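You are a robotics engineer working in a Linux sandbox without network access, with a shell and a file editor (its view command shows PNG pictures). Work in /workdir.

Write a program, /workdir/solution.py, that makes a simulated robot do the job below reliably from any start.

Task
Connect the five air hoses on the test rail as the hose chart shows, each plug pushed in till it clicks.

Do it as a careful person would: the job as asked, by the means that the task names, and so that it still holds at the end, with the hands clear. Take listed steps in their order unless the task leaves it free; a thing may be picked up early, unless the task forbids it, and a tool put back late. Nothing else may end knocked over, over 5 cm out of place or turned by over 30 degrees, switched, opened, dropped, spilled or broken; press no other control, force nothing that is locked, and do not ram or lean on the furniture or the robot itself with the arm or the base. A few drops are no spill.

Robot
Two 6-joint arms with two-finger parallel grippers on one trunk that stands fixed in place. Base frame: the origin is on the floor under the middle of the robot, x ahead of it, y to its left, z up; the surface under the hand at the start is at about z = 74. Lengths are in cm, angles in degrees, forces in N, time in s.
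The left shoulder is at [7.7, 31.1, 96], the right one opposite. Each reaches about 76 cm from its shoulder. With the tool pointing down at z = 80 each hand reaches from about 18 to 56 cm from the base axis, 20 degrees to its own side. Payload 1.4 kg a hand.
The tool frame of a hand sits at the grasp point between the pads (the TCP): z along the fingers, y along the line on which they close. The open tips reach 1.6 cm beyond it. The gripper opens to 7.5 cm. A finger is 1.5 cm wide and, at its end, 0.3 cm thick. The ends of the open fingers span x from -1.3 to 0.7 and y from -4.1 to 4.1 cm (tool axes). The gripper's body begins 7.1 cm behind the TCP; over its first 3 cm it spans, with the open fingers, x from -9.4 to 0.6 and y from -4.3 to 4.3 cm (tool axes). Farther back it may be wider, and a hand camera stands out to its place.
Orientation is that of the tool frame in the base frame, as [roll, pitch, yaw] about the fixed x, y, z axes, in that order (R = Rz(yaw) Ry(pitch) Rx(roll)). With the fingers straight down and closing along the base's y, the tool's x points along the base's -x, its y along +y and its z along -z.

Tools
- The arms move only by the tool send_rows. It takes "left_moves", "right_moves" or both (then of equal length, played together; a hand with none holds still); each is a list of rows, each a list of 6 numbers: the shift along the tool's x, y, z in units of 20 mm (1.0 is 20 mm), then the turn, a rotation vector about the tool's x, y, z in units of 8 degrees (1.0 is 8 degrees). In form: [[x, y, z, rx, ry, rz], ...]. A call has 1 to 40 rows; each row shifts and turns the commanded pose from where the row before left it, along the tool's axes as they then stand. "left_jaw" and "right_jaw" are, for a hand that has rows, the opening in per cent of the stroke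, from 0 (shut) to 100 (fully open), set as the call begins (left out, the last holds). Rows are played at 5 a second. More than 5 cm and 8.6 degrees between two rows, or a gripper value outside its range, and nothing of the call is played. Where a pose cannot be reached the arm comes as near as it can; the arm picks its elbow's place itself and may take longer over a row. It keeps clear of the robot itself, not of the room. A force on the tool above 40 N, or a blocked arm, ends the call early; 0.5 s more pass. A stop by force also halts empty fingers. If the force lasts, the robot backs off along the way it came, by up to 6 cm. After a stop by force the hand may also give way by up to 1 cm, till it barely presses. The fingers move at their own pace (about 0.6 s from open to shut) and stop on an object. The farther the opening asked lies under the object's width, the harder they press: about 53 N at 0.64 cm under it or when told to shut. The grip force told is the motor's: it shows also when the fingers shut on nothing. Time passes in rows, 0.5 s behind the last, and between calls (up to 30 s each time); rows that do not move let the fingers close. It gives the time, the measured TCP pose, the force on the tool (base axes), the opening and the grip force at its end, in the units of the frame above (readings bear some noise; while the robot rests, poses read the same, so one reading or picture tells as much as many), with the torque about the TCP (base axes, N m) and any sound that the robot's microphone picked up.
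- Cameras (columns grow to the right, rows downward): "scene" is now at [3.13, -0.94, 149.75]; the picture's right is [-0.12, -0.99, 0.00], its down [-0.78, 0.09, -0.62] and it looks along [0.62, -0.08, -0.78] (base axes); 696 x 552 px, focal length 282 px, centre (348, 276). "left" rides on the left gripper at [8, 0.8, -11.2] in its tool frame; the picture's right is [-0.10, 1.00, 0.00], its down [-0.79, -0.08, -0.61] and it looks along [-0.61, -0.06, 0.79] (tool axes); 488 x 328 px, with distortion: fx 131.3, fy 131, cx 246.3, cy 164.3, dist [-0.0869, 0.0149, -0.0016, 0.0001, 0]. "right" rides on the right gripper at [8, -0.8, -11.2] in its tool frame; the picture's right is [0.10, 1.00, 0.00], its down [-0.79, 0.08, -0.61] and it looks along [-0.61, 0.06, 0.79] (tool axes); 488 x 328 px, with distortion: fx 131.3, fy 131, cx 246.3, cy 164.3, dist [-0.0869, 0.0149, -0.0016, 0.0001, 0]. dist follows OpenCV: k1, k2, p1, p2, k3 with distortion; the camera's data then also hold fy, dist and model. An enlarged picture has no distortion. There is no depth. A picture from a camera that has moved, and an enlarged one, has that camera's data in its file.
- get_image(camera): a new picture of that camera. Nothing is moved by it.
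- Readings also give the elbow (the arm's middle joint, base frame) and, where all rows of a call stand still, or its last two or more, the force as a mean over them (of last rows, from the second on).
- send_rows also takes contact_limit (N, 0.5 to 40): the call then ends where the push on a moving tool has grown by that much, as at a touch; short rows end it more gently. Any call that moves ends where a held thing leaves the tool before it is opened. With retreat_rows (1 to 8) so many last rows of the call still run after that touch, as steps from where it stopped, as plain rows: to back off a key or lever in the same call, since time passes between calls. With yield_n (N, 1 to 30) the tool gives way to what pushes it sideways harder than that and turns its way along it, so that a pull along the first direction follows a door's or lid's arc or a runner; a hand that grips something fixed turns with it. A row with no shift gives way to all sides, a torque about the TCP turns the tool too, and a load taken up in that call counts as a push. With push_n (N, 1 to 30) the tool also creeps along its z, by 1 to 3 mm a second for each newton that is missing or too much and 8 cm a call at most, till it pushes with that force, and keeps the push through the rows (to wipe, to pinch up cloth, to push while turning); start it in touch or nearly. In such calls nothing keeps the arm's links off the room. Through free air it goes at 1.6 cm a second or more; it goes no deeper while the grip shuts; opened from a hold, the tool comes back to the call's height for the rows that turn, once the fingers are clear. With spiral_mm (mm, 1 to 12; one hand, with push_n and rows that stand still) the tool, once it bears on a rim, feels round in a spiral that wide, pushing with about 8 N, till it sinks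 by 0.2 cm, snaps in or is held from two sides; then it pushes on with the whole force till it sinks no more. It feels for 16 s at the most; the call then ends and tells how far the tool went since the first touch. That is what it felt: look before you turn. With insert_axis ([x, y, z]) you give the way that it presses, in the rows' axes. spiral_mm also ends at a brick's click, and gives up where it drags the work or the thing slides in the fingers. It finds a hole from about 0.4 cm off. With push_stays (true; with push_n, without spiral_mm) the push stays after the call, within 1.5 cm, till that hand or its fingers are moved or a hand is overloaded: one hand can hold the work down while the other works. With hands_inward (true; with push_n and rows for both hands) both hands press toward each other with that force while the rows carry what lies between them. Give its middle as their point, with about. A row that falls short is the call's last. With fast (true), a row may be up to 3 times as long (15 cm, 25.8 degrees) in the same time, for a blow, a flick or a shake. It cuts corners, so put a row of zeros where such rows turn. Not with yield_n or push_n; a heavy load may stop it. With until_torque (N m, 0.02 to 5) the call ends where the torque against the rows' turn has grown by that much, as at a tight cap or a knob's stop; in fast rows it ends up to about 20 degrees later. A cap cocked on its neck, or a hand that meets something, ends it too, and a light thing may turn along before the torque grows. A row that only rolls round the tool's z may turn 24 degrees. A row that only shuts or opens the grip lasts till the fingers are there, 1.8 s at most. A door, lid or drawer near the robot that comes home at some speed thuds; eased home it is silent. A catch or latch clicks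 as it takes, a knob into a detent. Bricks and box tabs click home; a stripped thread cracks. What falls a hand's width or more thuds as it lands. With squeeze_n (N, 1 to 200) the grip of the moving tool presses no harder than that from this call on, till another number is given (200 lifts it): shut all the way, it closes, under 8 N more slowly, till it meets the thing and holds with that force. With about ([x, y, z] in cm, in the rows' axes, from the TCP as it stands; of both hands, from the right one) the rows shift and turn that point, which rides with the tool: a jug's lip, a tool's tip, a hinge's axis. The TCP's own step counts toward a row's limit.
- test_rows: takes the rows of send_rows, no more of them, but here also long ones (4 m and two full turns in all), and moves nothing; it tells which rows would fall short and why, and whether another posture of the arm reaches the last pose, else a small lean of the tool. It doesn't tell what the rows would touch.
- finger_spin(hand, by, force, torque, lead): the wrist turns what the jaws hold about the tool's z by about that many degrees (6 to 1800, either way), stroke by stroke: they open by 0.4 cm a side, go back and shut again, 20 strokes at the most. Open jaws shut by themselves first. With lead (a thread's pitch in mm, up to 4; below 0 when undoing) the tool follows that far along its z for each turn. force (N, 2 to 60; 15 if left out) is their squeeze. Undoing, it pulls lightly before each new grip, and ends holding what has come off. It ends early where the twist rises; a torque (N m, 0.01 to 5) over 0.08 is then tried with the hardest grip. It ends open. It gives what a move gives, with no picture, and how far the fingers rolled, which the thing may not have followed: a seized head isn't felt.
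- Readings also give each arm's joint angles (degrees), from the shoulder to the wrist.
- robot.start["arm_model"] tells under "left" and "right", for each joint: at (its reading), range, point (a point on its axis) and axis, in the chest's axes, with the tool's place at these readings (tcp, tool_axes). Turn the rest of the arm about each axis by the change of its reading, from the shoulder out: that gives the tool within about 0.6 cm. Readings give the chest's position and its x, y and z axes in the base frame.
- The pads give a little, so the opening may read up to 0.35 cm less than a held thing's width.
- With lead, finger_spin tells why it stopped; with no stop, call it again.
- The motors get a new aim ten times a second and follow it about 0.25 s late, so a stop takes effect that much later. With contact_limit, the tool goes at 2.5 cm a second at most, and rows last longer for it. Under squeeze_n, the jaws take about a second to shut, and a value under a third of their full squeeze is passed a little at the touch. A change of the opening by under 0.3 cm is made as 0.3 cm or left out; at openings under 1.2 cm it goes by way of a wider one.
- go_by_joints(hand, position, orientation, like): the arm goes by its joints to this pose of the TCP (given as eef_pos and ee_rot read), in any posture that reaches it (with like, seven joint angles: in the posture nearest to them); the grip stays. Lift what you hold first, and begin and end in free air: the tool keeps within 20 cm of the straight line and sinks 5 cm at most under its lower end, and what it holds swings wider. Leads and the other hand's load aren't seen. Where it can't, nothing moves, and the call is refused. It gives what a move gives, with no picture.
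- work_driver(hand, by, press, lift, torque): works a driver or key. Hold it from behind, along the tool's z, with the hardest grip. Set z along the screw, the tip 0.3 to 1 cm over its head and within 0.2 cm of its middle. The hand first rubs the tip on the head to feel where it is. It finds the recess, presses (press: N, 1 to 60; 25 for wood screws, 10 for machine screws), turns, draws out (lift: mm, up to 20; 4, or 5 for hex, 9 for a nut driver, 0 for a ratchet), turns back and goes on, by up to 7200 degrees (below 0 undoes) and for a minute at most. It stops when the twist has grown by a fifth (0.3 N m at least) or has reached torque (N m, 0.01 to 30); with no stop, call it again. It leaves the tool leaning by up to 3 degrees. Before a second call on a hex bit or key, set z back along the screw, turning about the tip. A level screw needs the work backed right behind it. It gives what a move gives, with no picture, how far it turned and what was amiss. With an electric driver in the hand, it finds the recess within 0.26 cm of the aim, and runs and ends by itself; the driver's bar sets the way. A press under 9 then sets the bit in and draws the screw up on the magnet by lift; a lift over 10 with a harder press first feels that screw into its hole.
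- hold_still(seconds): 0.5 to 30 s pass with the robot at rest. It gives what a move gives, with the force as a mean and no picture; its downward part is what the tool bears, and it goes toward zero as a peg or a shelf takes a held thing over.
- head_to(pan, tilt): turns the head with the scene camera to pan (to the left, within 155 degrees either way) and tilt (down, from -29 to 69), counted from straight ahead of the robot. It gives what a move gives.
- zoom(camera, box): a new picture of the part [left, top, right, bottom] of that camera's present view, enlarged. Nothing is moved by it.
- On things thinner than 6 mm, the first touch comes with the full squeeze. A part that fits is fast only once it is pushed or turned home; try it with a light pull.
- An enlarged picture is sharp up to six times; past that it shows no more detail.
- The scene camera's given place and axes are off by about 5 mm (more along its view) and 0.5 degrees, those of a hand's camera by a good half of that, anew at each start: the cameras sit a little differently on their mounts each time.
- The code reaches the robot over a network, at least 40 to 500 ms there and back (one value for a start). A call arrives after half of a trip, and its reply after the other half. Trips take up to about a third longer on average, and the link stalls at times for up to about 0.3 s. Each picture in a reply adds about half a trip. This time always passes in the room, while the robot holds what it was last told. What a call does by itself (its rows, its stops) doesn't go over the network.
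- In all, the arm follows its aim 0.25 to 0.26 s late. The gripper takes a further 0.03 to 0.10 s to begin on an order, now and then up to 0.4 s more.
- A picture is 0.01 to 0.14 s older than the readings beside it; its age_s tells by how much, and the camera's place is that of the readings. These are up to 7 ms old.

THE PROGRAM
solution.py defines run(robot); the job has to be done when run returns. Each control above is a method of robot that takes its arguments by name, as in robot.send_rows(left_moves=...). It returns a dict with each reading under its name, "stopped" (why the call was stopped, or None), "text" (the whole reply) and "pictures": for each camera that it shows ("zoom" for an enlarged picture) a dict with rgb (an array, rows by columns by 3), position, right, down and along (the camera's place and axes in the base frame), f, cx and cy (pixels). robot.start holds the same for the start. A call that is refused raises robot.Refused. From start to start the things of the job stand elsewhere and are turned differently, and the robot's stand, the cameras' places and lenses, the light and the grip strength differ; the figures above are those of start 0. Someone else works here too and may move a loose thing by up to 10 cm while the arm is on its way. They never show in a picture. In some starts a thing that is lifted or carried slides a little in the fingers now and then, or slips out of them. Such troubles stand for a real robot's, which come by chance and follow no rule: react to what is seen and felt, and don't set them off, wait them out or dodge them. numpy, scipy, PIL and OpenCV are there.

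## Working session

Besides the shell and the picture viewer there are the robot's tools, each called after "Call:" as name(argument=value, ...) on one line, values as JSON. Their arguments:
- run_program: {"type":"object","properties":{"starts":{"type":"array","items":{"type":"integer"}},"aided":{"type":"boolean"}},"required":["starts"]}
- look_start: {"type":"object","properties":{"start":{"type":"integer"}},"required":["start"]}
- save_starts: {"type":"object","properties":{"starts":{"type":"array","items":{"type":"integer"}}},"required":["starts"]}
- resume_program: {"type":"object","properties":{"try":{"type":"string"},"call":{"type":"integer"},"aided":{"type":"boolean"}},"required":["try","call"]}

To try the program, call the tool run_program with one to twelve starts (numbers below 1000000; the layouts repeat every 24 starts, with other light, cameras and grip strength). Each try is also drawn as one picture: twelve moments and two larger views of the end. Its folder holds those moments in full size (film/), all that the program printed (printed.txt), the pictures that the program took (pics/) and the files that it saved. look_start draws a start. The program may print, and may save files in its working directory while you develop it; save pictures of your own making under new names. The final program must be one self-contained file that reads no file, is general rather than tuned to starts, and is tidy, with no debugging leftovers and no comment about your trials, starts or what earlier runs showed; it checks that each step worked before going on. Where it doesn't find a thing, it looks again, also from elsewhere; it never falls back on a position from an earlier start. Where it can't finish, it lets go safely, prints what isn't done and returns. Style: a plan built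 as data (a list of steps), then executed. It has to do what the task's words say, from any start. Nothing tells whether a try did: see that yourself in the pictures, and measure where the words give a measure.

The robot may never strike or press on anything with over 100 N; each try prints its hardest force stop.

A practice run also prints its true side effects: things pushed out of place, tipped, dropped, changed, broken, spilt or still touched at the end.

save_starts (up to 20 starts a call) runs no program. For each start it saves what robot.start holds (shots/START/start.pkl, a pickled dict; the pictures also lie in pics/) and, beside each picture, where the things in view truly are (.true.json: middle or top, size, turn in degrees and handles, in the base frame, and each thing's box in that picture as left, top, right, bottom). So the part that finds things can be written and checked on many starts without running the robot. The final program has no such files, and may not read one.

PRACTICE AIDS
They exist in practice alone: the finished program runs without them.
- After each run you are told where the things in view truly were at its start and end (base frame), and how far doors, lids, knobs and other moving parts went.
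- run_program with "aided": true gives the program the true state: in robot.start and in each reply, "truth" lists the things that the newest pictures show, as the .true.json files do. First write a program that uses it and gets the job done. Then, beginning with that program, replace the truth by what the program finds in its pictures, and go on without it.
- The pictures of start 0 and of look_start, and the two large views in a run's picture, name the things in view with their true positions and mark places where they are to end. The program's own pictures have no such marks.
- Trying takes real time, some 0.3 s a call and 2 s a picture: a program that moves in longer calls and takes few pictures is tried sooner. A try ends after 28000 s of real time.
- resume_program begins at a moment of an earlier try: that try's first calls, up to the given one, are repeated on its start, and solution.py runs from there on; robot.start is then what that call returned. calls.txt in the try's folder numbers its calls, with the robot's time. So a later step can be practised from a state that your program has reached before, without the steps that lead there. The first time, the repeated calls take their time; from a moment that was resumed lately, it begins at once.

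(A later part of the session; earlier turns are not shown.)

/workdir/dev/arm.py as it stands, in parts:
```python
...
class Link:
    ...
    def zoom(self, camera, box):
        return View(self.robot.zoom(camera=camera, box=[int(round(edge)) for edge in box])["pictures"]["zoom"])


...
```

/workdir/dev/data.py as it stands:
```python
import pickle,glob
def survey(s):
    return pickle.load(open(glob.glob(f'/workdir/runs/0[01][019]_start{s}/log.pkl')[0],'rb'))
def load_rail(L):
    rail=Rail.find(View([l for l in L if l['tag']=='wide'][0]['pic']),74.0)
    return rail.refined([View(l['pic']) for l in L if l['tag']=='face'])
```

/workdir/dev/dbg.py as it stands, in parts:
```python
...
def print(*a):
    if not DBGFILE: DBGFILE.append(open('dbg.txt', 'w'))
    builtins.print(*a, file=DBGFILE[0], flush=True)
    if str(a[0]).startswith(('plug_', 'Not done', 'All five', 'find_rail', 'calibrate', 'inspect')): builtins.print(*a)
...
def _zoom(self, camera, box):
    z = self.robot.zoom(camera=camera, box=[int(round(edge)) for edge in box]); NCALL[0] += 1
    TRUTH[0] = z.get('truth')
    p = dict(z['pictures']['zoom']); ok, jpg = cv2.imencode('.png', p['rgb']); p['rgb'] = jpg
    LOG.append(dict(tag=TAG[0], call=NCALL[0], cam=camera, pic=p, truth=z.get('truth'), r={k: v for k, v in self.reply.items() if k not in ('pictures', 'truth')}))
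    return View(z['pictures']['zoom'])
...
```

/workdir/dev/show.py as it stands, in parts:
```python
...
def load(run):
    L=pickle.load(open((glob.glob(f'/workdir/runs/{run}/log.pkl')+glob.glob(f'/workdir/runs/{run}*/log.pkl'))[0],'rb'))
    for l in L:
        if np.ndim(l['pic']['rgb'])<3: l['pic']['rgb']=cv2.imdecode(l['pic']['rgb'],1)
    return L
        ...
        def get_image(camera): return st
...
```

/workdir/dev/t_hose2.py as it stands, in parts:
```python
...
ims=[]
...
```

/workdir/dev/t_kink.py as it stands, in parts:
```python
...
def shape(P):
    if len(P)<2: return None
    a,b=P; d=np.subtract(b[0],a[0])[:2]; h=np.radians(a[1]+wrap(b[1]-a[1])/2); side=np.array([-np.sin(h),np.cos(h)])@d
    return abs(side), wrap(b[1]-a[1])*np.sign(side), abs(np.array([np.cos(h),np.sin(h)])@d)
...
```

```bash
cd /workdir; ls runs/043_start110/pics | wc -l; ls runs/043_start110/pics | head -120 | tr '\n' ' '; echo; sed -n 60,200p runs/043_start110/calls.txt | cut -c1-110 | awk '{printf "%s | ", $0} END {print ""}' | cut -c1-7000; cat dev/t_v.py; cat dev/t_tab.py; cat dev/t_raw.py
```

```text
408
000_left.json 000_left.png 000_right.json 000_right.png 000_scene.json 000_scene.png 001_left.json 001_left.png 002_right.json 002_right.png 004_scene.json 004_scene.png 005_zoom.json 005_zoom.png 006_zoom.json 006_zoom.png 007_zoom.json 007_zoom.png 008_zoom.json 008_zoom.png 010_zoom.json 010_zoom.png 014_zoom.json 014_zoom.png 019_zoom.json 019_zoom.png 023_zoom.json 023_zoom.png 026_zoom.json 026_zoom.png 027_zoom.json 027_zoom.png 032_zoom.json 032_zoom.png 034_zoom.json 034_zoom.png 040_zoom.json 040_zoom.png 048_zoom.json 048_zoom.png 049_zoom.json 049_zoom.png 052_zoom.json 052_zoom.png 053_zoom.json 053_zoom.png 058_zoom.json 058_zoom.png 059_zoom.json 059_zoom.png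 068_zoom.json 068_zoom.png 069_zoom.json 069_zoom.png 074_zoom.json 074_zoom.png 076_zoom.json 076_zoom.png 082_zoom.json 082_zoom.png 087_zoom.json 087_zoom.png 088_zoom.json 088_zoom.png 091_zoom.json 091_zoom.png 092_zoom.json 092_zoom.png 095_zoom.json 095_zoom.png 096_zoom.json 096_zoom.png 100_zoom.json 100_zoom.png 101_zoom.json 101_zoom.png 110_zoom.json 110_zoom.png 111_zoom.json 111_zoom.png 114_zoom.json 114_zoom.png 131_zoom.json 131_zoom.png 132_zoom.json 132_zoom.png 136_zoom.json 136_zoom.png 138_zoom.json 138_zoom.png 144_zoom.json 144_zoom.png 150_zoom.json 150_zoom.png 151_zoom.json 151_zoom.png 154_zoom.json 154_zoom.png 155_zoom.json 155_zoom.png 159_zoom.json 159_zoom.png 160_zoom.json 160_zoom.png 168_zoom.json 168_zoom.png 169_zoom.json 169_zoom.png 172_zoom.json 172_zoom.png 187_zoom.json 187_zoom.png 188_zoom.json 188_zoom.png 192_zoom.json 192_zoom.png 198_zoom.json 198_zoom.png 199_zoom.json 199_zoom.png 
60 92.2 s zoom | 61 93.8 s send_rows | 62 93.8 s zoom | 63 94.9 s send_rows | 64 96.2 s send_rows | 65 97.8 s send_rows | 66 99.3 s send_rows | 67 99.4 s zoom | 68 101.7 s send_rows | 69 107.4 s send_rows | 70 107.5 s zoom | 71 107.7 s zoom | 72 113.5 s send_rows | 73 113.5 s zoom | 74 113.7 s zoom | 75 119.4 s send_rows | 76 119.5 s zoom | 77 119.7 s zoom | 78 125.5 s send_rows | 79 132.2 s send_rows | 80 132.3 s zoom | 81 132.5 s zoom | 82 140.7 s send_rows | 83 141.4 s send_rows | 84 142.9 s send_rows | 85 144.1 s send_rows | 86 145.3 s send_rows | 87 149.0 s send_rows | 88 149.1 s zoom | 89 149.2 s zoom | 90 154.6 s send_rows | 91 156.8 s send_rows | 92 156.8 s zoom | 93 158.6 s send_rows | 94 160.0 s send_rows | 95 161.9 s send_rows | 96 163.5 s send_rows | 97 167.1 s send_rows | 98 173.3 s send_rows | 99 177.6 s send_rows | 100 179.4 s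 send_rows | 101 181.3 s send_rows | 102 182.5 s send_rows | 103 184.8 s send_rows | 104 189.1 s send_rows | 105 189.2 s zoom | 106 189.2 s zoom | 107 193.9 s send_rows | 108 196.3 s send_rows | 109 197.4 s send_rows | 110 197.5 s zoom | 111 199.0 s send_rows | 112 199.1 s zoom | 113 200.3 s send_rows | 114 201.7 s send_rows | 115 203.2 s send_rows | 116 204.8 s send_rows | 117 204.8 s zoom | 118 208.0 s send_rows | 119 210.1 s send_rows | 120 214.7 s send_rows | 121 220.2 s send_rows | 122 220.3 s zoom | 123 220.5 s zoom | 124 226.2 s send_rows | 125 226.2 s zoom | 126 226.5 s zoom | 127 232.2 s send_rows | 128 238.9 s send_rows | 129 239.0 s zoom | 130 239.2 s zoom | 131 247.3 s send_rows | 132 248.0 s send_rows | 133 249.6 s send_rows | 134 250.7 s send_rows | 135 251.9 s send_rows | 136 254.4 s send_rows | 137 254.6 s zoom | 138 254.6 s zoom | 139 260.2 s send_rows | 140 260.9 s send_rows | 141 261.0 s zoom | 142 262.8 s send_rows | 143 264.1 s send_rows | 144 265.7 s send_rows | 145 267.2 s send_rows | 146 268.8 s send_rows | 147 272.5 s send_rows | 148 273.7 s send_rows | 149 274.8 s send_rows | 150 276.4 s send_rows | 151 277.5 s send_rows | 152 278.9 s send_rows | 153 282.8 s send_rows | 154 282.9 s zoom | 155 282.9 s zoom | 156 287.2 s send_rows | 157 289.5 s send_rows | 158 290.9 s send_rows | 159 290.9 s zoom | 160 293.0 s send_rows | 161 294.4 s send_rows | 162 297.3 s send_rows | 163 301.1 s send_rows | 164 301.1 s zoom | 165 301.2 s zoom | 166 305.5 s send_rows | 167 307.9 s send_rows | 168 309.2 s send_rows | 169 309.2 s zoom | 170 310.9 s send_rows | 171 312.3 s send_rows | 172 315.3 s send_rows | 173 319.0 s send_rows | 174 319.1 s zoom | 175 319.1 s zoom | 176 324.3 s send_rows | 177 325.0 s send_rows | 178 325.1 s zoom | 179 327.1 s send_rows | 180 328.4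 s send_rows | 181 330.0 s send_rows | 182 331.7 s send_rows | 183 333.1 s send_rows | 184 335.1 s send_rows | 185 336.4 s send_rows | 186 337.6 s send_rows | 187 342.2 s send_rows | 188 342.2 s zoom | 189 342.3 s zoom | 190 347.1 s send_rows | 191 347.8 s send_rows | 192 347.8 s zoom | 193 349.6 s send_rows | 194 351.0 s send_rows | 195 352.6 s send_rows | 196 354.1 s send_rows | 197 355.6 s send_rows | 198 359.0 s send_rows | 199 360.1 s send_rows | 200 361.3 s send_rows | 
exec(open('/workdir/dev/show.py').read())
ims=[]
for arg in sys.argv[2:]:
    run,idx=arg.split(':'); L=load(run)
    for i in map(int,idx.split(',')):
        l=L[i]; v=View(l['pic'])
        if 'fit' in l and l['cam']!='scene':
            v.pose=l['tool']@shifted(inverse(l['reading'])@v.pose,l.get('mount',0))
            im=draw(v,Plug(*l['fit']),1.35,120,dots=sys.argv[1]=='d')
        else:
            if l.get('shift') is not None:
                v.pose=l['tool']@shifted(inverse(l['reading'])@v.pose,l['mount'])
                for p in v.project(l['points']+l['shift']): cv2.circle(v.rgb,tuple(np.round(p).astype(int)),1,(255,0,255),-1)
            k=324/v.rgb.shape[0]; im=cv2.resize(np.clip(255*(v.rgb/255)**0.7,0,255).astype(np.uint8),None,fx=k,fy=k,interpolation=cv2.INTER_AREA)
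        im=np.ascontiguousarray(im); cv2.putText(im,f"{run[-2:]}:{i} {l['tag']}",(4,14),0,0.5,(255,255,0),1); ims.append(im)
grid(ims,4 if max(i.shape[1] for i in ims)<330 else 3)
exec(open('/workdir/dev/show.py').read())
# t_tab.py RUN:idx,... : table maps (idx = second 'table' view)
ims=[]
for arg in sys.argv[2:]:
    run,idx=arg.split(':'); L=load(run)
    for i in map(int,idx.split(',')):
        l=L[i]; lay=Layout([View(L[k]['pic']) for k in (i-1,i)],Rail(l['rail']),l['filled'])
        im=np.clip(lay.rgb*120,0,255).astype(np.uint8).copy(); c=l['colour']
        for p in lay.plugs(c): cv2.arrowedLine(im,*[tuple(np.round(lay.cell(q)).astype(int)) for q in (p.at(4.5),p.at(7))],(255,0,255),1)
        y0,y1=[float(a) for a in sys.argv[1].split(',')]
        im=np.ascontiguousarray(im[int((y0+64)*8):int((y1+64)*8),:int(44*8)].transpose(1,0,2)[::-1,::-1]); cv2.putText(im,f"{run[-2:]}:{i}",(4,14),0,0.5,(255,255,0),1); ims.append(im)
grid(ims,max(1,1300//ims[0].shape[1]))
exec(open('/workdir/dev/show.py').read())
ims=[]
for arg in sys.argv[1:]:
    run,idx=arg.split(':'); L=load(run)
    for i in map(int,idx.split(',')):
        l=L[i]; v=View(l['pic']); k=260/v.rgb.shape[0]
        im=np.ascontiguousarray(cv2.resize(np.clip(255*(v.rgb/255)**0.7,0,255).astype(np.uint8),None,fx=k,fy=k,interpolation=cv2.INTER_AREA))
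        cv2.putText(im,f"{run[-2:]}:{i} {l['tag']}",(4,14),0,0.5,(255,255,0),1); ims.append(im)
grid(ims,3)
```

```bash
cd /workdir; cat dev/show.py; python3 - <<'E'
import json,glob,os
for f in sorted(glob.glob('runs/043_start110/pics/*_zoom.json')):
    j=json.load(open(f))
    n=int(os.path.basename(f)[:3])
    if 105<=n<=330 or n>620: print(n, [round(x,1) for x in j.get('position',[])], round(j.get('f',0)), end=' | ')
E
cat runs/043_start110/pics/110_zoom.json
```

```text
exec(open('/workdir/dev/geo.py').read()+open('/workdir/dev/rail.py').read()+open('/workdir/dev/plug.py').read()+open('/workdir/dev/layout.py').read()+open('/workdir/dev/arm.py').read()+open('/workdir/dev/hand.py').read()+open('/workdir/dev/plan.py').read()+open('/workdir/dev/data.py').read())
import time,sys
np.set_printoptions(precision=2,suppress=True,linewidth=160)
def load(run):
    L=pickle.load(open((glob.glob(f'/workdir/runs/{run}/log.pkl')+glob.glob(f'/workdir/runs/{run}*/log.pkl'))[0],'rb'))
    for l in L:
        if np.ndim(l['pic']['rgb'])<3: l['pic']['rgb']=cv2.imdecode(l['pic']['rgb'],1)
    return L
def tool_of(l):
    r,h=l['r'],l['cam']; return frame(Rotation.from_euler('xyz',r[h+'_ee_rot'],degrees=True).as_matrix(),r[h+'_eef_pos'])
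def draw(view,plug,k=2,half=60,dots=True):
    c=view.project(plug.at(1.35)); x0,y0=(c-half).astype(int)
    M=np.array([[k,0,-k*x0+(k-1)/2],[0,k,-k*y0+(k-1)/2]],float)
    im=cv2.warpAffine(np.clip(255*(view.rgb/255)**0.7,0,255).astype(np.uint8),M,(int(2*half*k),int(2*half*k)),flags=cv2.INTER_CUBIC)
    if dots:
        for p in plug.outline(view)[1]: cv2.circle(im,tuple(np.round(M@[*p,1]).astype(int)),1,(255,0,255),-1)
        cv2.circle(im,tuple(np.round(M@[*view.project(plug.tip),1]).astype(int)),3,(0,255,0),1)
    return im
def grid(ims,cols,out='/workdir/pics/a.png'):
    H=max(i.shape[0] for i in ims); W=max(i.shape[1] for i in ims); n=-(-len(ims)//cols)
    o=np.zeros((n*H,cols*W,3),np.uint8)
    for k,i in enumerate(ims): o[k//cols*H:k//cols*H+i.shape[0],k%cols*W:k%cols*W+i.shape[1]]=np.clip(i,0,255)
    cv2.imwrite(out,o[...,::-1])
COLS=['red','yellow','green','blue','white']
def drawmap(lay,k=0.5):
    im=np.clip(lay.rgb*110,0,255).astype(np.uint8).copy()
    im[(lay.gaps[-1]==0)|(lay.to_edge==0)]//=2
    for c in COLS:
        for p in lay.plugs(c): cv2.arrowedLine(im,*[tuple(np.round(lay.cell(q)).astype(int)) for q in (p.rear,p.at(7))],(255,0,255),2)
        for q,h in lay.hose(c): cv2.line(im,*[tuple(np.round(lay.cell(q+s*level(h+90))).astype(int)) for s in (-1,1)],(0,0,0),1)
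    im=im.transpose(1,0,2)[::-1,::-1]
    return cv2.resize(im,None,fx=k,fy=k,interpolation=cv2.INTER_AREA)

def fake_hands(s):
    st=pickle.load(open(f'/workdir/shots/{s}/start.pkl','rb'))
    class R:
        start=st
        def get_image(camera): return st
    link=Link(R); return [Hand(link,n) for n in ('left','right')]
110 [2.8, -0.0, 149.3] 894 | 111 [2.8, -0.0, 149.3] 898 | 114 [50.7, -43.9, 88.3] 230 | 131 [2.8, -0.0, 149.3] 894 | 132 [2.8, -0.0, 149.3] 898 | 136 [32.8, -8.2, 83.6] 556 | 138 [32.4, -8.0, 81.7] 759 | 144 [31.5, -8.5, 82.9] 769 | 150 [29.8, -21.1, 84.6] 780 | 151 [29.8, -21.1, 84.6] 374 | 154 [31.1, -21.2, 83.2] 769 | 155 [31.2, -21.3, 83.2] 374 | 159 [32.1, -21.1, 83.0] 780 | 160 [32.1, -21.2, 83.0] 374 | 168 [2.8, -0.0, 149.3] 894 | 169 [2.8, -0.0, 149.3] 898 | 172 [41.5, -17.3, 95.3] 232 | 187 [2.8, -0.0, 149.3] 894 | 188 [2.8, -0.0, 149.3] 898 | 192 [43.0, -19.6, 83.8] 527 | 198 [2.8, -0.0, 149.3] 894 | 199 [2.8, -0.0, 149.3] 898 | 203 [43.2, -19.5, 83.9] 525 | 209 [2.8, -0.0, 149.3] 894 | 210 [2.8, -0.0, 149.3] 898 | 213 [41.9, -20.2, 93.2] 231 | 224 [2.8, -0.0, 149.3] 894 | 225 [2.8, -0.0, 149.3] 898 | 228 [37.7, -24.1, 90.0] 231 | 242 [2.8, -0.0, 149.3] 894 | 243 [2.8, -0.0, 149.3] 898 | 248 [42.5, -20.7, 83.9] 527 | 250 [40.6, -22.2, 86.2] 774 | 262 [39.8, -18.0, 90.0] 769 | 265 [29.3, -7.7, 79.6] 769 | 266 [29.3, -7.7, 79.7] 369 | 268 [28.5, -7.1, 80.0] 769 | 269 [28.5, -7.1, 80.0] 367 | 276 [2.8, -0.0, 149.3] 894 | 277 [2.8, -0.0, 149.3] 898 | 280 [36.2, 20.6, 95.8] 232 | 296 [2.8, -0.0, 149.3] 894 | 297 [2.8, -0.0, 149.3] 898 | 301 [39.3, -6.0, 84.4] 552 | 303 [39.7, -5.9, 81.8] 759 | 309 [39.3, -6.5, 83.1] 769 | 314 [30.1, -17.1, 85.2] 769 | 315 [30.1, -17.1, 85.2] 373 | 317 [31.2, -16.8, 83.1] 769 | 318 [31.2, -16.8, 83.1] 370 | 322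 [32.3, -16.9, 83.1] 769 | 323 [32.3, -16.9, 83.1] 374 | 330 [2.8, -0.0, 149.3] 894 | 621 [37.1, -23.5, 90.2] 231 | 635 [2.8, -0.0, 149.3] 894 | 636 [2.8, -0.0, 149.3] 898 | 640 [41.3, -20.2, 84.2] 524 | 645 [2.8, -0.0, 149.3] 2156 | 646 [2.8, -0.0, 149.3] 2156 | 647 [2.8, -0.0, 149.3] 2156 | 648 [2.8, -0.0, 149.3] 894 | 649 [2.8, -0.0, 149.3] 898 | 653 [41.5, -20.4, 84.3] 524 | 658 [2.8, -0.0, 149.3] 894 | 659 [2.8, -0.0, 149.3] 898 | 663 [41.2, -20.4, 84.0] 527 | 669 [2.8, -0.0, 149.3] 894 | 670 [2.8, -0.0, 149.3] 898 | 673 [35.7, -23.7, 88.0] 230 | 683 [2.8, -0.0, 149.3] 894 | 684 [2.8, -0.0, 149.3] 898 | 687 [36.0, -22.9, 90.2] 230 | 700 [2.8, -0.0, 149.3] 894 | 701 [2.8, -0.0, 149.3] 898 | 705 [41.3, -20.2, 84.1] 526 | 711 [2.8, -0.0, 149.3] 2156 | 712 [2.8, -0.0, 149.3] 2156 | 713 [2.8, -0.0, 149.3] 2156 | {"position": [2.82, -0.01, 149.27], "right": [-0.0013, -1.0, 0.0], "down": [-0.819, 0.001, -0.5738], "along": [0.5738, -0.0007, -0.819], "f": 893.7, "cx": 655.1, "cy": 201.4, "age_s": 0.052}
```

```bash
cd /workdir; cat > dev/t_pics.py <<'E'
import sys,cv2,numpy as np,glob
# t_pics.py RUN n,n,... height cols
run=sys.argv[1]; H=int(sys.argv[3]); cols=int(sys.argv[4]); ims=[]
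for n in sys.argv[2].split(','):
    im=cv2.imread(glob.glob(f'/workdir/runs/{run}/pics/{int(n):03d}_*.png')[0])
    if len(sys.argv)>5:
        a=[float(x) for x in sys.argv[5].split(',')]; h,w=im.shape[:2]; im=im[int(a[1]*h):int(a[3]*h),int(a[0]*w):int(a[2]*w)]
    k=H/im.shape[0]; im=cv2.resize(np.clip(255*(im/255)**0.75,0,255).astype(np.uint8),None,fx=k,fy=k,interpolation=cv2.INTER_CUBIC)
    cv2.putText(im,n,(4,14),0,0.5,(0,255,255),1); ims.append(im)
H=max(i.shape[0] for i in ims); W=max(i.shape[1] for i in ims); n=-(-len(ims)//cols)
o=np.zeros((n*H,cols*W,3),np.uint8)
for k,i in enumerate(ims): o[k//cols*H:k//cols*H+i.shape[0],k%cols*W:k%cols*W+i.shape[1]]=i
cv2.imwrite('/workdir/pics/a.png',o)
E
python3 dev/t_pics.py 043_start110 111,132,169,188,199,210,225,243,277 330 3 0,0.15,0.75,1
```

```text
(no output)
```

View /workdir/pics/a.png

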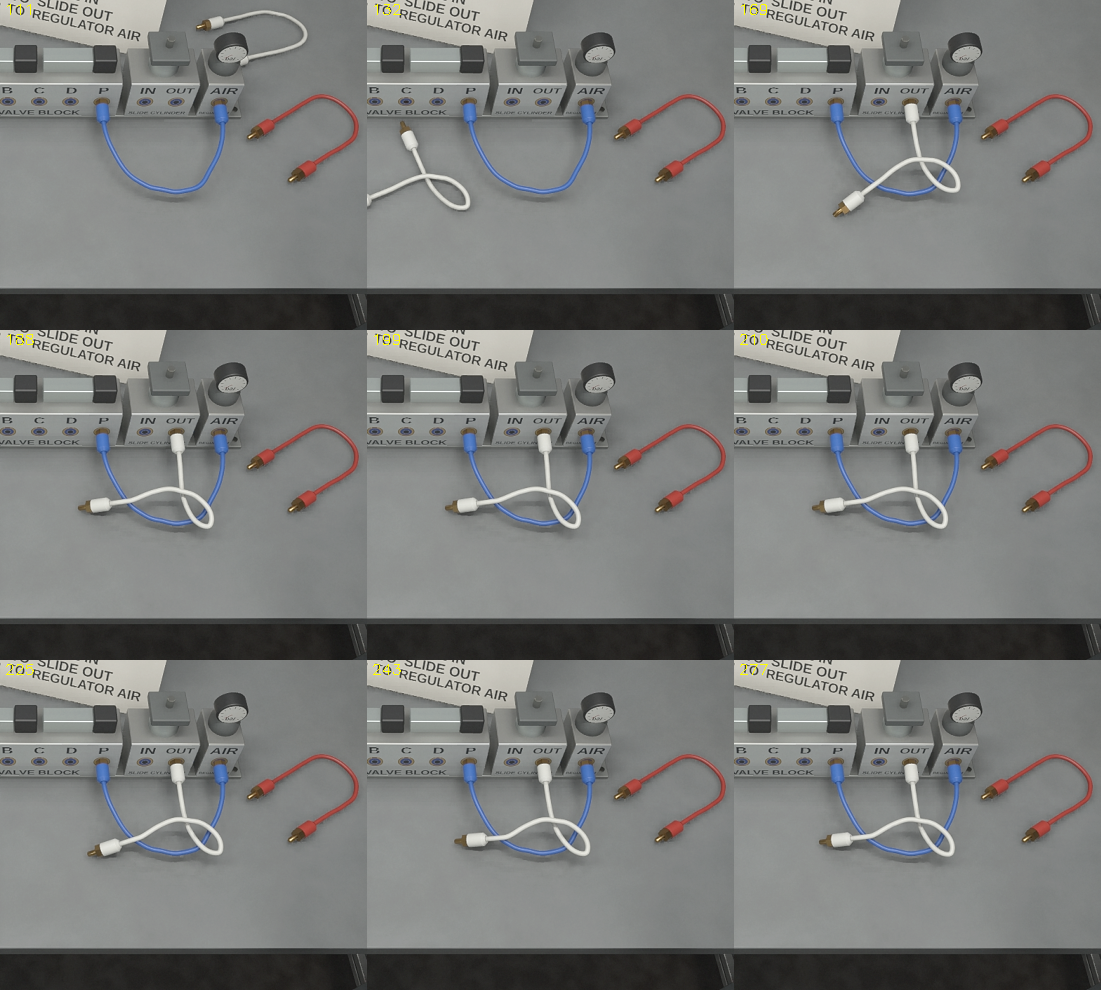

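```bash
cd /workdir; python3 dev/t_pics.py 043_start110 114,172,192,203,248,250,262,265,268 280 3
```

```text
(no output)
```

View /workdir/pics/a.png

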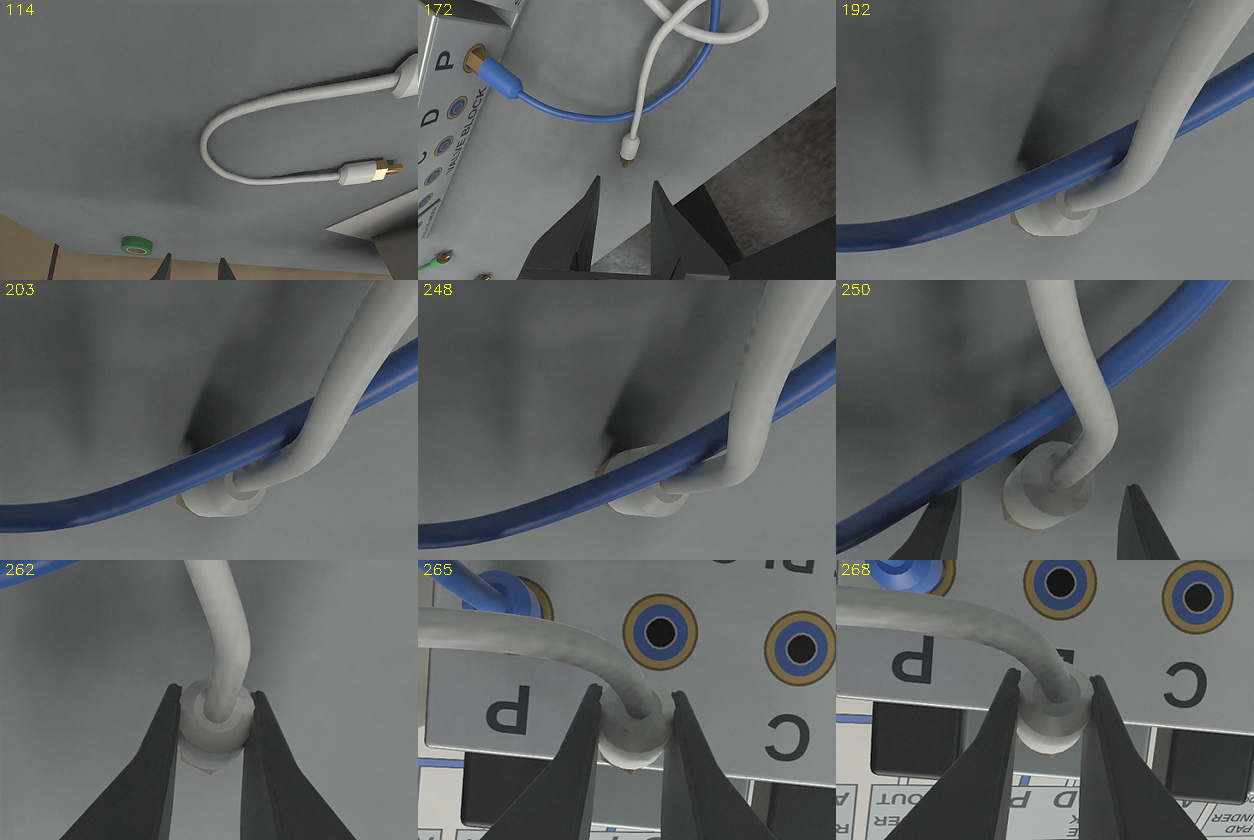

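```bash
cd /workdir; cat > solution.py <<'E'
import numpy as np, cv2
def run(robot):
    s = robot.start
    print(s["right_eef_pos"], s["right_ee_rot"], s["right_opening"], s["right_contact_force"])
    p = robot.get_image(camera="scene")["pictures"]["scene"]
    d = np.array(s["right_eef_pos"]) - [0, 0, 5] - p["position"]
    u, v = p["cx"] + p["f"] * (d @ p["right"]) / (d @ p["along"]), p["cy"] + p["f"] * (d @ p["down"]) / (d @ p["along"])
    robot.zoom(camera="scene", box=[u - 110, v - 85, u + 110, v + 85])
    robot.get_image(camera="right")
    robot.get_image(camera="left")
E
cat dev/arm.py | sed -n 1,200p | head -170
```

```text
STIFFNESS = np.array([80.0, 80.0, 80.0, 12.0, 12.0, 12.0])
STICTION = np.radians([0.4, 0.65, 0.55, 0.45, 0.5, 0.45]) * [1, 1, -1, 1, 1, 1]
JOINT_MARGINS = (4.0, 4.0, 22.0, 4.0, 10.0, 4.0)
STILL = [0.0] * 6


class Trouble(Exception):
    """Something did not work as it should."""


class Stopped(Trouble):
    """A move ended early."""


class Link:
    """The connection to the robot, with its latest readings and the number of clicks it has heard."""

    def __init__(self, robot):
        self.robot, self.reply, self.clicks = robot, robot.start, 0

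    def call(self, name, **arguments):
        try:
            self.reply = getattr(self.robot, name)(**arguments)
        except self.robot.Refused as refusal:
            raise Trouble(f"the robot refused: {refusal}") from refusal
        self.clicks += bool(re.search("heard:.*(snap|click)", self.reply["text"]))
        return self.reply

    def picture(self, camera):
        return View(self.robot.get_image(camera=camera)["pictures"][camera])

    def zoom(self, camera, box):
        return View(self.robot.zoom(camera=camera, box=[int(round(edge)) for edge in box])["pictures"]["zoom"])


class Arm:
    """One arm. It tracks its command, and learns how far its readings are from where it truly is."""

    def __init__(self, link, name):
        self.link, self.name = link, name
        self.side = 1.0 if name == "left" else -1.0
        start = link.robot.start
        model = start["arm_model"][name]
        chest = frame(np.transpose(start["chest axes"]), start["chest position"])
        self.real = np.linalg.norm(model["axis"], axis=1) > 0.5
        self.home = np.radians(model["at"])[self.real]
        self.limits = np.radians(np.array(model["range"])[self.real] + np.outer(JOINT_MARGINS, [1, -1])).T
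        self.pivots = apply(chest, np.array(model["point"])[self.real])
        self.axes = unit(np.array(model["axis"])[self.real]) @ chest[:3, :3].T
        self.tool = chest @ frame(squared_up(np.transpose(model["tool_axes"])), model["tcp"])
        self.aim = self.reading
        self.bias, self.sag = np.zeros(9), np.zeros(6)
        self.doubt = np.diag(np.r_[np.radians([0.7, 0.9, 0.9, 2.0, 2.0, 2.0]), 0.4, 0.6, 0.6] ** 2)

    def read(self, key):
        return self.link.reply[f"{self.name}_{key}"]

    @property
    def reading(self):
        return frame(Rotation.from_euler("xyz", self.read("ee_rot"), degrees=True).as_matrix(), self.read("eef_pos"))

    @property
    def joints(self):
        return self.solve(self.reading, np.radians(self.read("joint angles"))[self.real])[0]

    def chain(self, joints):
        """The tool's pose, the joints' places and the Jacobian at these joint angles."""
        rotation, shift = np.eye(3), np.zeros(3)
        pivots, axes = np.empty((6, 3)), np.empty((6, 3))
        for i, angle in enumerate(joints - self.home):
            pivots[i], axes[i] = rotation @ self.pivots[i] + shift, rotation @ self.axes[i]
            rotation = rotation @ turn(self.axes[i] * angle)
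            shift = pivots[i] - rotation @ self.pivots[i]
        pose = frame(rotation, shift) @ self.tool
        return pose, pivots, np.vstack([np.cross(axes, pose[:3, 3] - pivots).T, axes.T])

    def solve(self, pose, joints, bias=0.0):
        """Joint readings for a pose of the tool, searched from these, and by how much (cm) they miss it."""
        weights = np.array([1.0, 1.0, 1.0, 20.0, 20.0, 20.0])
        for _ in range(30):
            now, _, jacobian = self.chain(joints + bias)
            miss, jacobian = weights * difference(pose, now), weights[:, None] * jacobian
            pull = jacobian.T @ miss
            jacobian *= np.where(pull > 0, joints < self.limits[1], joints > self.limits[0])
            step = np.linalg.solve(jacobian.T @ jacobian + np.eye(6), jacobian.T @ miss)
            moved = np.clip(joints + step * min(1.0, 0.5 / (np.abs(step).max() + 1e-9)), *self.limits)
            if np.abs(moved - joints).max() < 2e-5 + 1e-3 * np.linalg.norm(miss):
                break
            joints = moved
        return joints, float(np.linalg.norm(miss))

    def true_pose(self, joints=None):
        joints = self.joints if joints is None else joints
        return shifted(self.chain(joints + self.bias[:6])[0], self.bias[6:])

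    def joints_for(self, pose, seed=None):
        """The joint readings at which the tool truly has this pose, and the miss."""
        return self.solve(shifted(pose, -self.bias[6:]), self.joints if seed is None else seed, self.bias[:6])

    def learn(self, pose):
        """Takes in that the tool truly has this pose now."""
        joints = self.joints
        self.doubt += np.diag(np.r_[np.full(6, np.radians(0.15)), np.full(3, 0.1)] ** 2)
        slopes = np.hstack([self.chain(joints + self.bias[:6])[2], np.eye(6, 3)])
        noise = np.diag([0.02, 0.02, 0.02, 0.002, 0.002, 0.002]) ** 2
        gain = self.doubt @ slopes.T @ np.linalg.inv(slopes @ self.doubt @ slopes.T + noise)
        for _ in range(2):
            self.bias += gain @ difference(pose, self.true_pose(joints))
        self.doubt -= gain @ slopes @ self.doubt

    def play(self, aims, pace=2.5, jaw=None, rest=0, **options):
        """Commands the tool through these poses, by pace (cm) a row at most."""
        rows, lead = [], inverse(self.reading) @ self.aim
        for aim in aims:
            step = difference(aim, self.aim)
            spin = self.aim[:3, :3].T @ step[3:]
            count = int(max(np.linalg.norm(step[:3]) / pace, np.degrees(np.linalg.norm(spin)) / min(3 * pace, 8.0))) + 1
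            for i in range(count):
                axes = self.aim[:3, :3] @ turn(spin * i / count)
                rows.append((np.r_[axes.T @ step[:3] / 2.0, np.degrees(spin) / 8.0] / count).tolist())
            self.aim = aim
        rows += [STILL] * rest
        if jaw is not None:
            options[self.name + "_jaw"] = jaw
        for first in range(0, len(rows), 40):
            reply = self.link.call("send_rows", **{self.name + "_moves": rows[first:first + 40]}, **options)
            if reply["stopped"]:
                self.aim = self.reading
                raise Stopped(f"the {self.name} arm stopped: {reply['stopped']}")
            if "out of reach" in reply["text"]:
                self.aim = self.reading @ lead
                raise Stopped(f"the {self.name} arm fell short")

    def jump(self, pose):
        """Lets the robot find its own way to a pose in free air."""
        angles = Rotation.from_matrix(pose[:3, :3]).as_euler("xyz", degrees=True)
        self.link.call("go_by_joints", hand=self.name, position=pose[:3, 3].tolist(), orientation=angles.tolist())
        self.aim = pose

    def play_joints(self, path, **options):
        self.play([self.chain(joints + self.sag)[0] for joints in path], **options)

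    def path_through(self, *poses):
        """The joint angles for a row of true poses of the tool."""
        path = [self.joints]
        for pose in poses:
            path.append(self.joints_for(pose, path[-1])[0])
        return path[1:]

    def move(self, *poses, **options):
        self.play_joints(self.path_through(*poses), **options)

    @staticmethod
    def shaken(joints):
        """A dying shake about these angles, which leaves no joint stuck short of its command."""
        sizes = np.linspace(2.0, 0.7, 8) * np.tile([1.0, -1.0], 4)
        return [joints + STICTION * size for size in np.repeat(sizes, 3)] + [joints]
```

Call:
resume_program(try="043_start110", call=97)

```text
start 110: the program ran to its end; ended at 167 s after 4 calls; force stops 0; side effects: ar white hose is still touched; picture: runs/044_start110/film.png
truly, at the start (base frame, cm): red air hose middle [48.1, -41.7, 74.5]; red plug middle [40.3, -36.5, 74.8], turned 32.0 degrees; red plug middle [46.7, -32.4, 74.8], turned 33.0 degrees; yellow air hose middle [67.0, 38.4, 74.5]; yellow plug middle [69.0, 29.2, 74.8], turned 168.0 degrees; yellow plug middle [61.5, 30.8, 74.8], turned 168.0 degrees; green air hose middle [44.8, 33.2, 74.5]; green plug middle [45.8, 23.9, 74.8], turned 163.0 degrees; green plug middle [38.6, 26.1, 74.8], turned 163.0 degrees; white air hose middle [64.6, -38.0, 74.5]; white plug middle [65.6, -28.6, 74.8], turned 18.0 degrees; blue air hose middle [33.9, -10.8, 74.5]; blue plug middle [43.0, -8.3, 74.8], turned -99.0 degrees; blue plug middle [41.8, -15.8, 74.8], turned -99.0 degrees
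truly, at the end (base frame, cm): red air hose middle [48.1, -41.7, 74.5]; red plug middle [40.3, -36.5, 74.8], turned 32.0 degrees; red plug middle [46.7, -32.4, 74.8], turned 33.0 degrees; yellow air hose middle [67.0, 38.4, 74.5]; yellow plug middle [69.0, 29.2, 74.8], turned 168.0 degrees; yellow plug middle [61.5, 30.8, 74.8], turned 168.0 degrees; green air hose middle [44.8, 33.2, 74.5]; green plug middle [45.8, 23.9, 74.8], turned 163.0 degrees; green plug middle [38.6, 26.1, 74.8], turned 163.0 degrees; white air hose middle [58.5, -42.2, 85.4]; white plug middle [52.8, -41.9, 79.5], turned -3.0 degrees; white plug middle [56.5, -42.8, 75.9], turned -4.0 degrees; blue air hose middle [40.2, -18.3, 77.8]; blue plug middle [48.1, -10.5, 78.5], turned -89.0 degrees; blue plug middle [48.0, -26.3, 78.5], turned -92.0 degrees; insulating tape middle [89.5, -55.0, 74.9], turned -90.0 degrees
[59.85, -42.28, 92.94] [176.9, 26.3, 177.4] 0.4 [-12.2, 4.0, -4.3]
```

Call:
resume_program(try="043_start110", call=98)

```text
start 110: the program ran to its end; ended at 174 s after 4 calls; force stops 0; side effects: ar white hose is still touched; picture: runs/045_start110/film.png
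truly, at the start (base frame, cm): red air hose middle [48.1, -41.7, 74.5]; red plug middle [40.3, -36.5, 74.8], turned 32.0 degrees; red plug middle [46.7, -32.4, 74.8], turned 33.0 degrees; yellow air hose middle [67.0, 38.4, 74.5]; yellow plug middle [69.0, 29.2, 74.8], turned 168.0 degrees; yellow plug middle [61.5, 30.8, 74.8], turned 168.0 degrees; green air hose middle [44.8, 33.2, 74.5]; green plug middle [45.8, 23.9, 74.8], turned 163.0 degrees; green plug middle [38.6, 26.1, 74.8], turned 163.0 degrees; white air hose middle [64.6, -38.0, 74.5]; white plug middle [65.6, -28.6, 74.8], turned 18.0 degrees; blue air hose middle [33.9, -10.8, 74.5]; blue plug middle [43.0, -8.3, 74.8], turned -99.0 degrees; blue plug middle [41.8, -15.8, 74.8], turned -99.0 degrees
truly, at the end (base frame, cm): red air hose middle [48.1, -41.7, 74.5]; red plug middle [40.3, -36.5, 74.8], turned 32.0 degrees; red plug middle [46.7, -32.4, 74.8], turned 33.0 degrees; yellow air hose middle [67.0, 38.4, 74.5]; yellow plug middle [69.0, 29.2, 74.8], turned 168.0 degrees; yellow plug middle [61.5, 30.8, 74.8], turned 168.0 degrees; green air hose middle [44.8, 33.2, 74.5]; green plug middle [45.8, 23.9, 74.8], turned 163.0 degrees; green plug middle [38.6, 26.1, 74.8], turned 163.0 degrees; white air hose middle [42.1, -1.4, 94.1]; white plug middle [42.7, -4.2, 87.2], turned 6.0 degrees; white plug middle [40.3, -3.6, 85.0], turned -16.0 degrees; blue air hose middle [40.2, -18.3, 77.8]; blue plug middle [48.1, -10.5, 78.5], turned -89.0 degrees; blue plug middle [48.0, -26.3, 78.5], turned -92.0 degrees; hose chart middle [74.2, -1.5, 87.3], turned -106.0 degrees
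[40.27, 1.46, 101.93] [179.8, 39.1, 167.1] 0.36 [3.2, 5.6, 0.6]
```

Call:
resume_program(try="043_start110", call=99)

```text
start 110: the program ran to its end; ended at 178 s after 4 calls; force stops 0; side effects: ar white hose is still touched; picture: runs/046_start110/film.png
truly, at the start (base frame, cm): red air hose middle [48.1, -41.7, 74.5]; red plug middle [40.3, -36.5, 74.8], turned 32.0 degrees; red plug middle [46.7, -32.4, 74.8], turned 33.0 degrees; yellow air hose middle [67.0, 38.4, 74.5]; yellow plug middle [69.0, 29.2, 74.8], turned 168.0 degrees; yellow plug middle [61.5, 30.8, 74.8], turned 168.0 degrees; green air hose middle [44.8, 33.2, 74.5]; green plug middle [45.8, 23.9, 74.8], turned 163.0 degrees; green plug middle [38.6, 26.1, 74.8], turned 163.0 degrees; white air hose middle [64.6, -38.0, 74.5]; white plug middle [65.6, -28.6, 74.8], turned 18.0 degrees; blue air hose middle [33.9, -10.8, 74.5]; blue plug middle [43.0, -8.3, 74.8], turned -99.0 degrees; blue plug middle [41.8, -15.8, 74.8], turned -99.0 degrees
truly, at the end (base frame, cm): red air hose middle [48.1, -41.7, 74.5]; red plug middle [40.3, -36.5, 74.8], turned 32.0 degrees; red plug middle [46.7, -32.4, 74.8], turned 33.0 degrees; yellow air hose middle [67.0, 38.4, 74.5]; yellow plug middle [69.0, 29.2, 74.8], turned 168.0 degrees; yellow plug middle [61.5, 30.8, 74.8], turned 168.0 degrees; green air hose middle [44.8, 33.2, 74.5]; green plug middle [45.8, 23.9, 74.8], turned 163.0 degrees; green plug middle [38.6, 26.1, 74.8], turned 163.0 degrees; white air hose middle [39.1, -1.9, 75.4]; white plug middle [46.9, -2.8, 75.1], turned -118.0 degrees; white plug middle [33.0, 5.7, 74.8], turned 50.0 degrees; blue air hose middle [40.2, -18.3, 77.8];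 blue plug middle [48.1, -10.5, 78.5], turned -89.0 degrees; blue plug middle [48.0, -26.3, 78.5], turned -92.0 degrees; hose chart middle [74.2, -1.5, 87.3], turned -106.0 degrees
[36.46, -5.29, 79.66] [-178.5, 39.2, 167.9] 0.36 [-0.1, 2.6, 1.2]
```

```bash
cd /workdir; cp dev/final_1431.py solution.py; ls runs/044_start110/pics; python3 - <<'E'
import cv2,glob,numpy as np
rows=[]
for r in ('044','045','046'):
    fs=sorted(glob.glob(f'/workdir/runs/{r}_start110/pics/*.png'))
    z=[f for f in fs if 'zoom' in f][-1]; h=[f for f in fs if 'right' in f][-1]
    ims=[cv2.imread(f) for f in (z,h)]
    ims=[cv2.resize(np.clip(255*(i/255)**0.75,0,255).astype(np.uint8),(600,400)) for i in ims]
    rows.append(np.hstack(ims))
cv2.imwrite('/workdir/pics/a.png',np.vstack(rows))
E
```

```text
123_scene.json
123_scene.png
124_zoom.json
124_zoom.png
125_right.json
125_right.png
126_left.json
126_left.png
```

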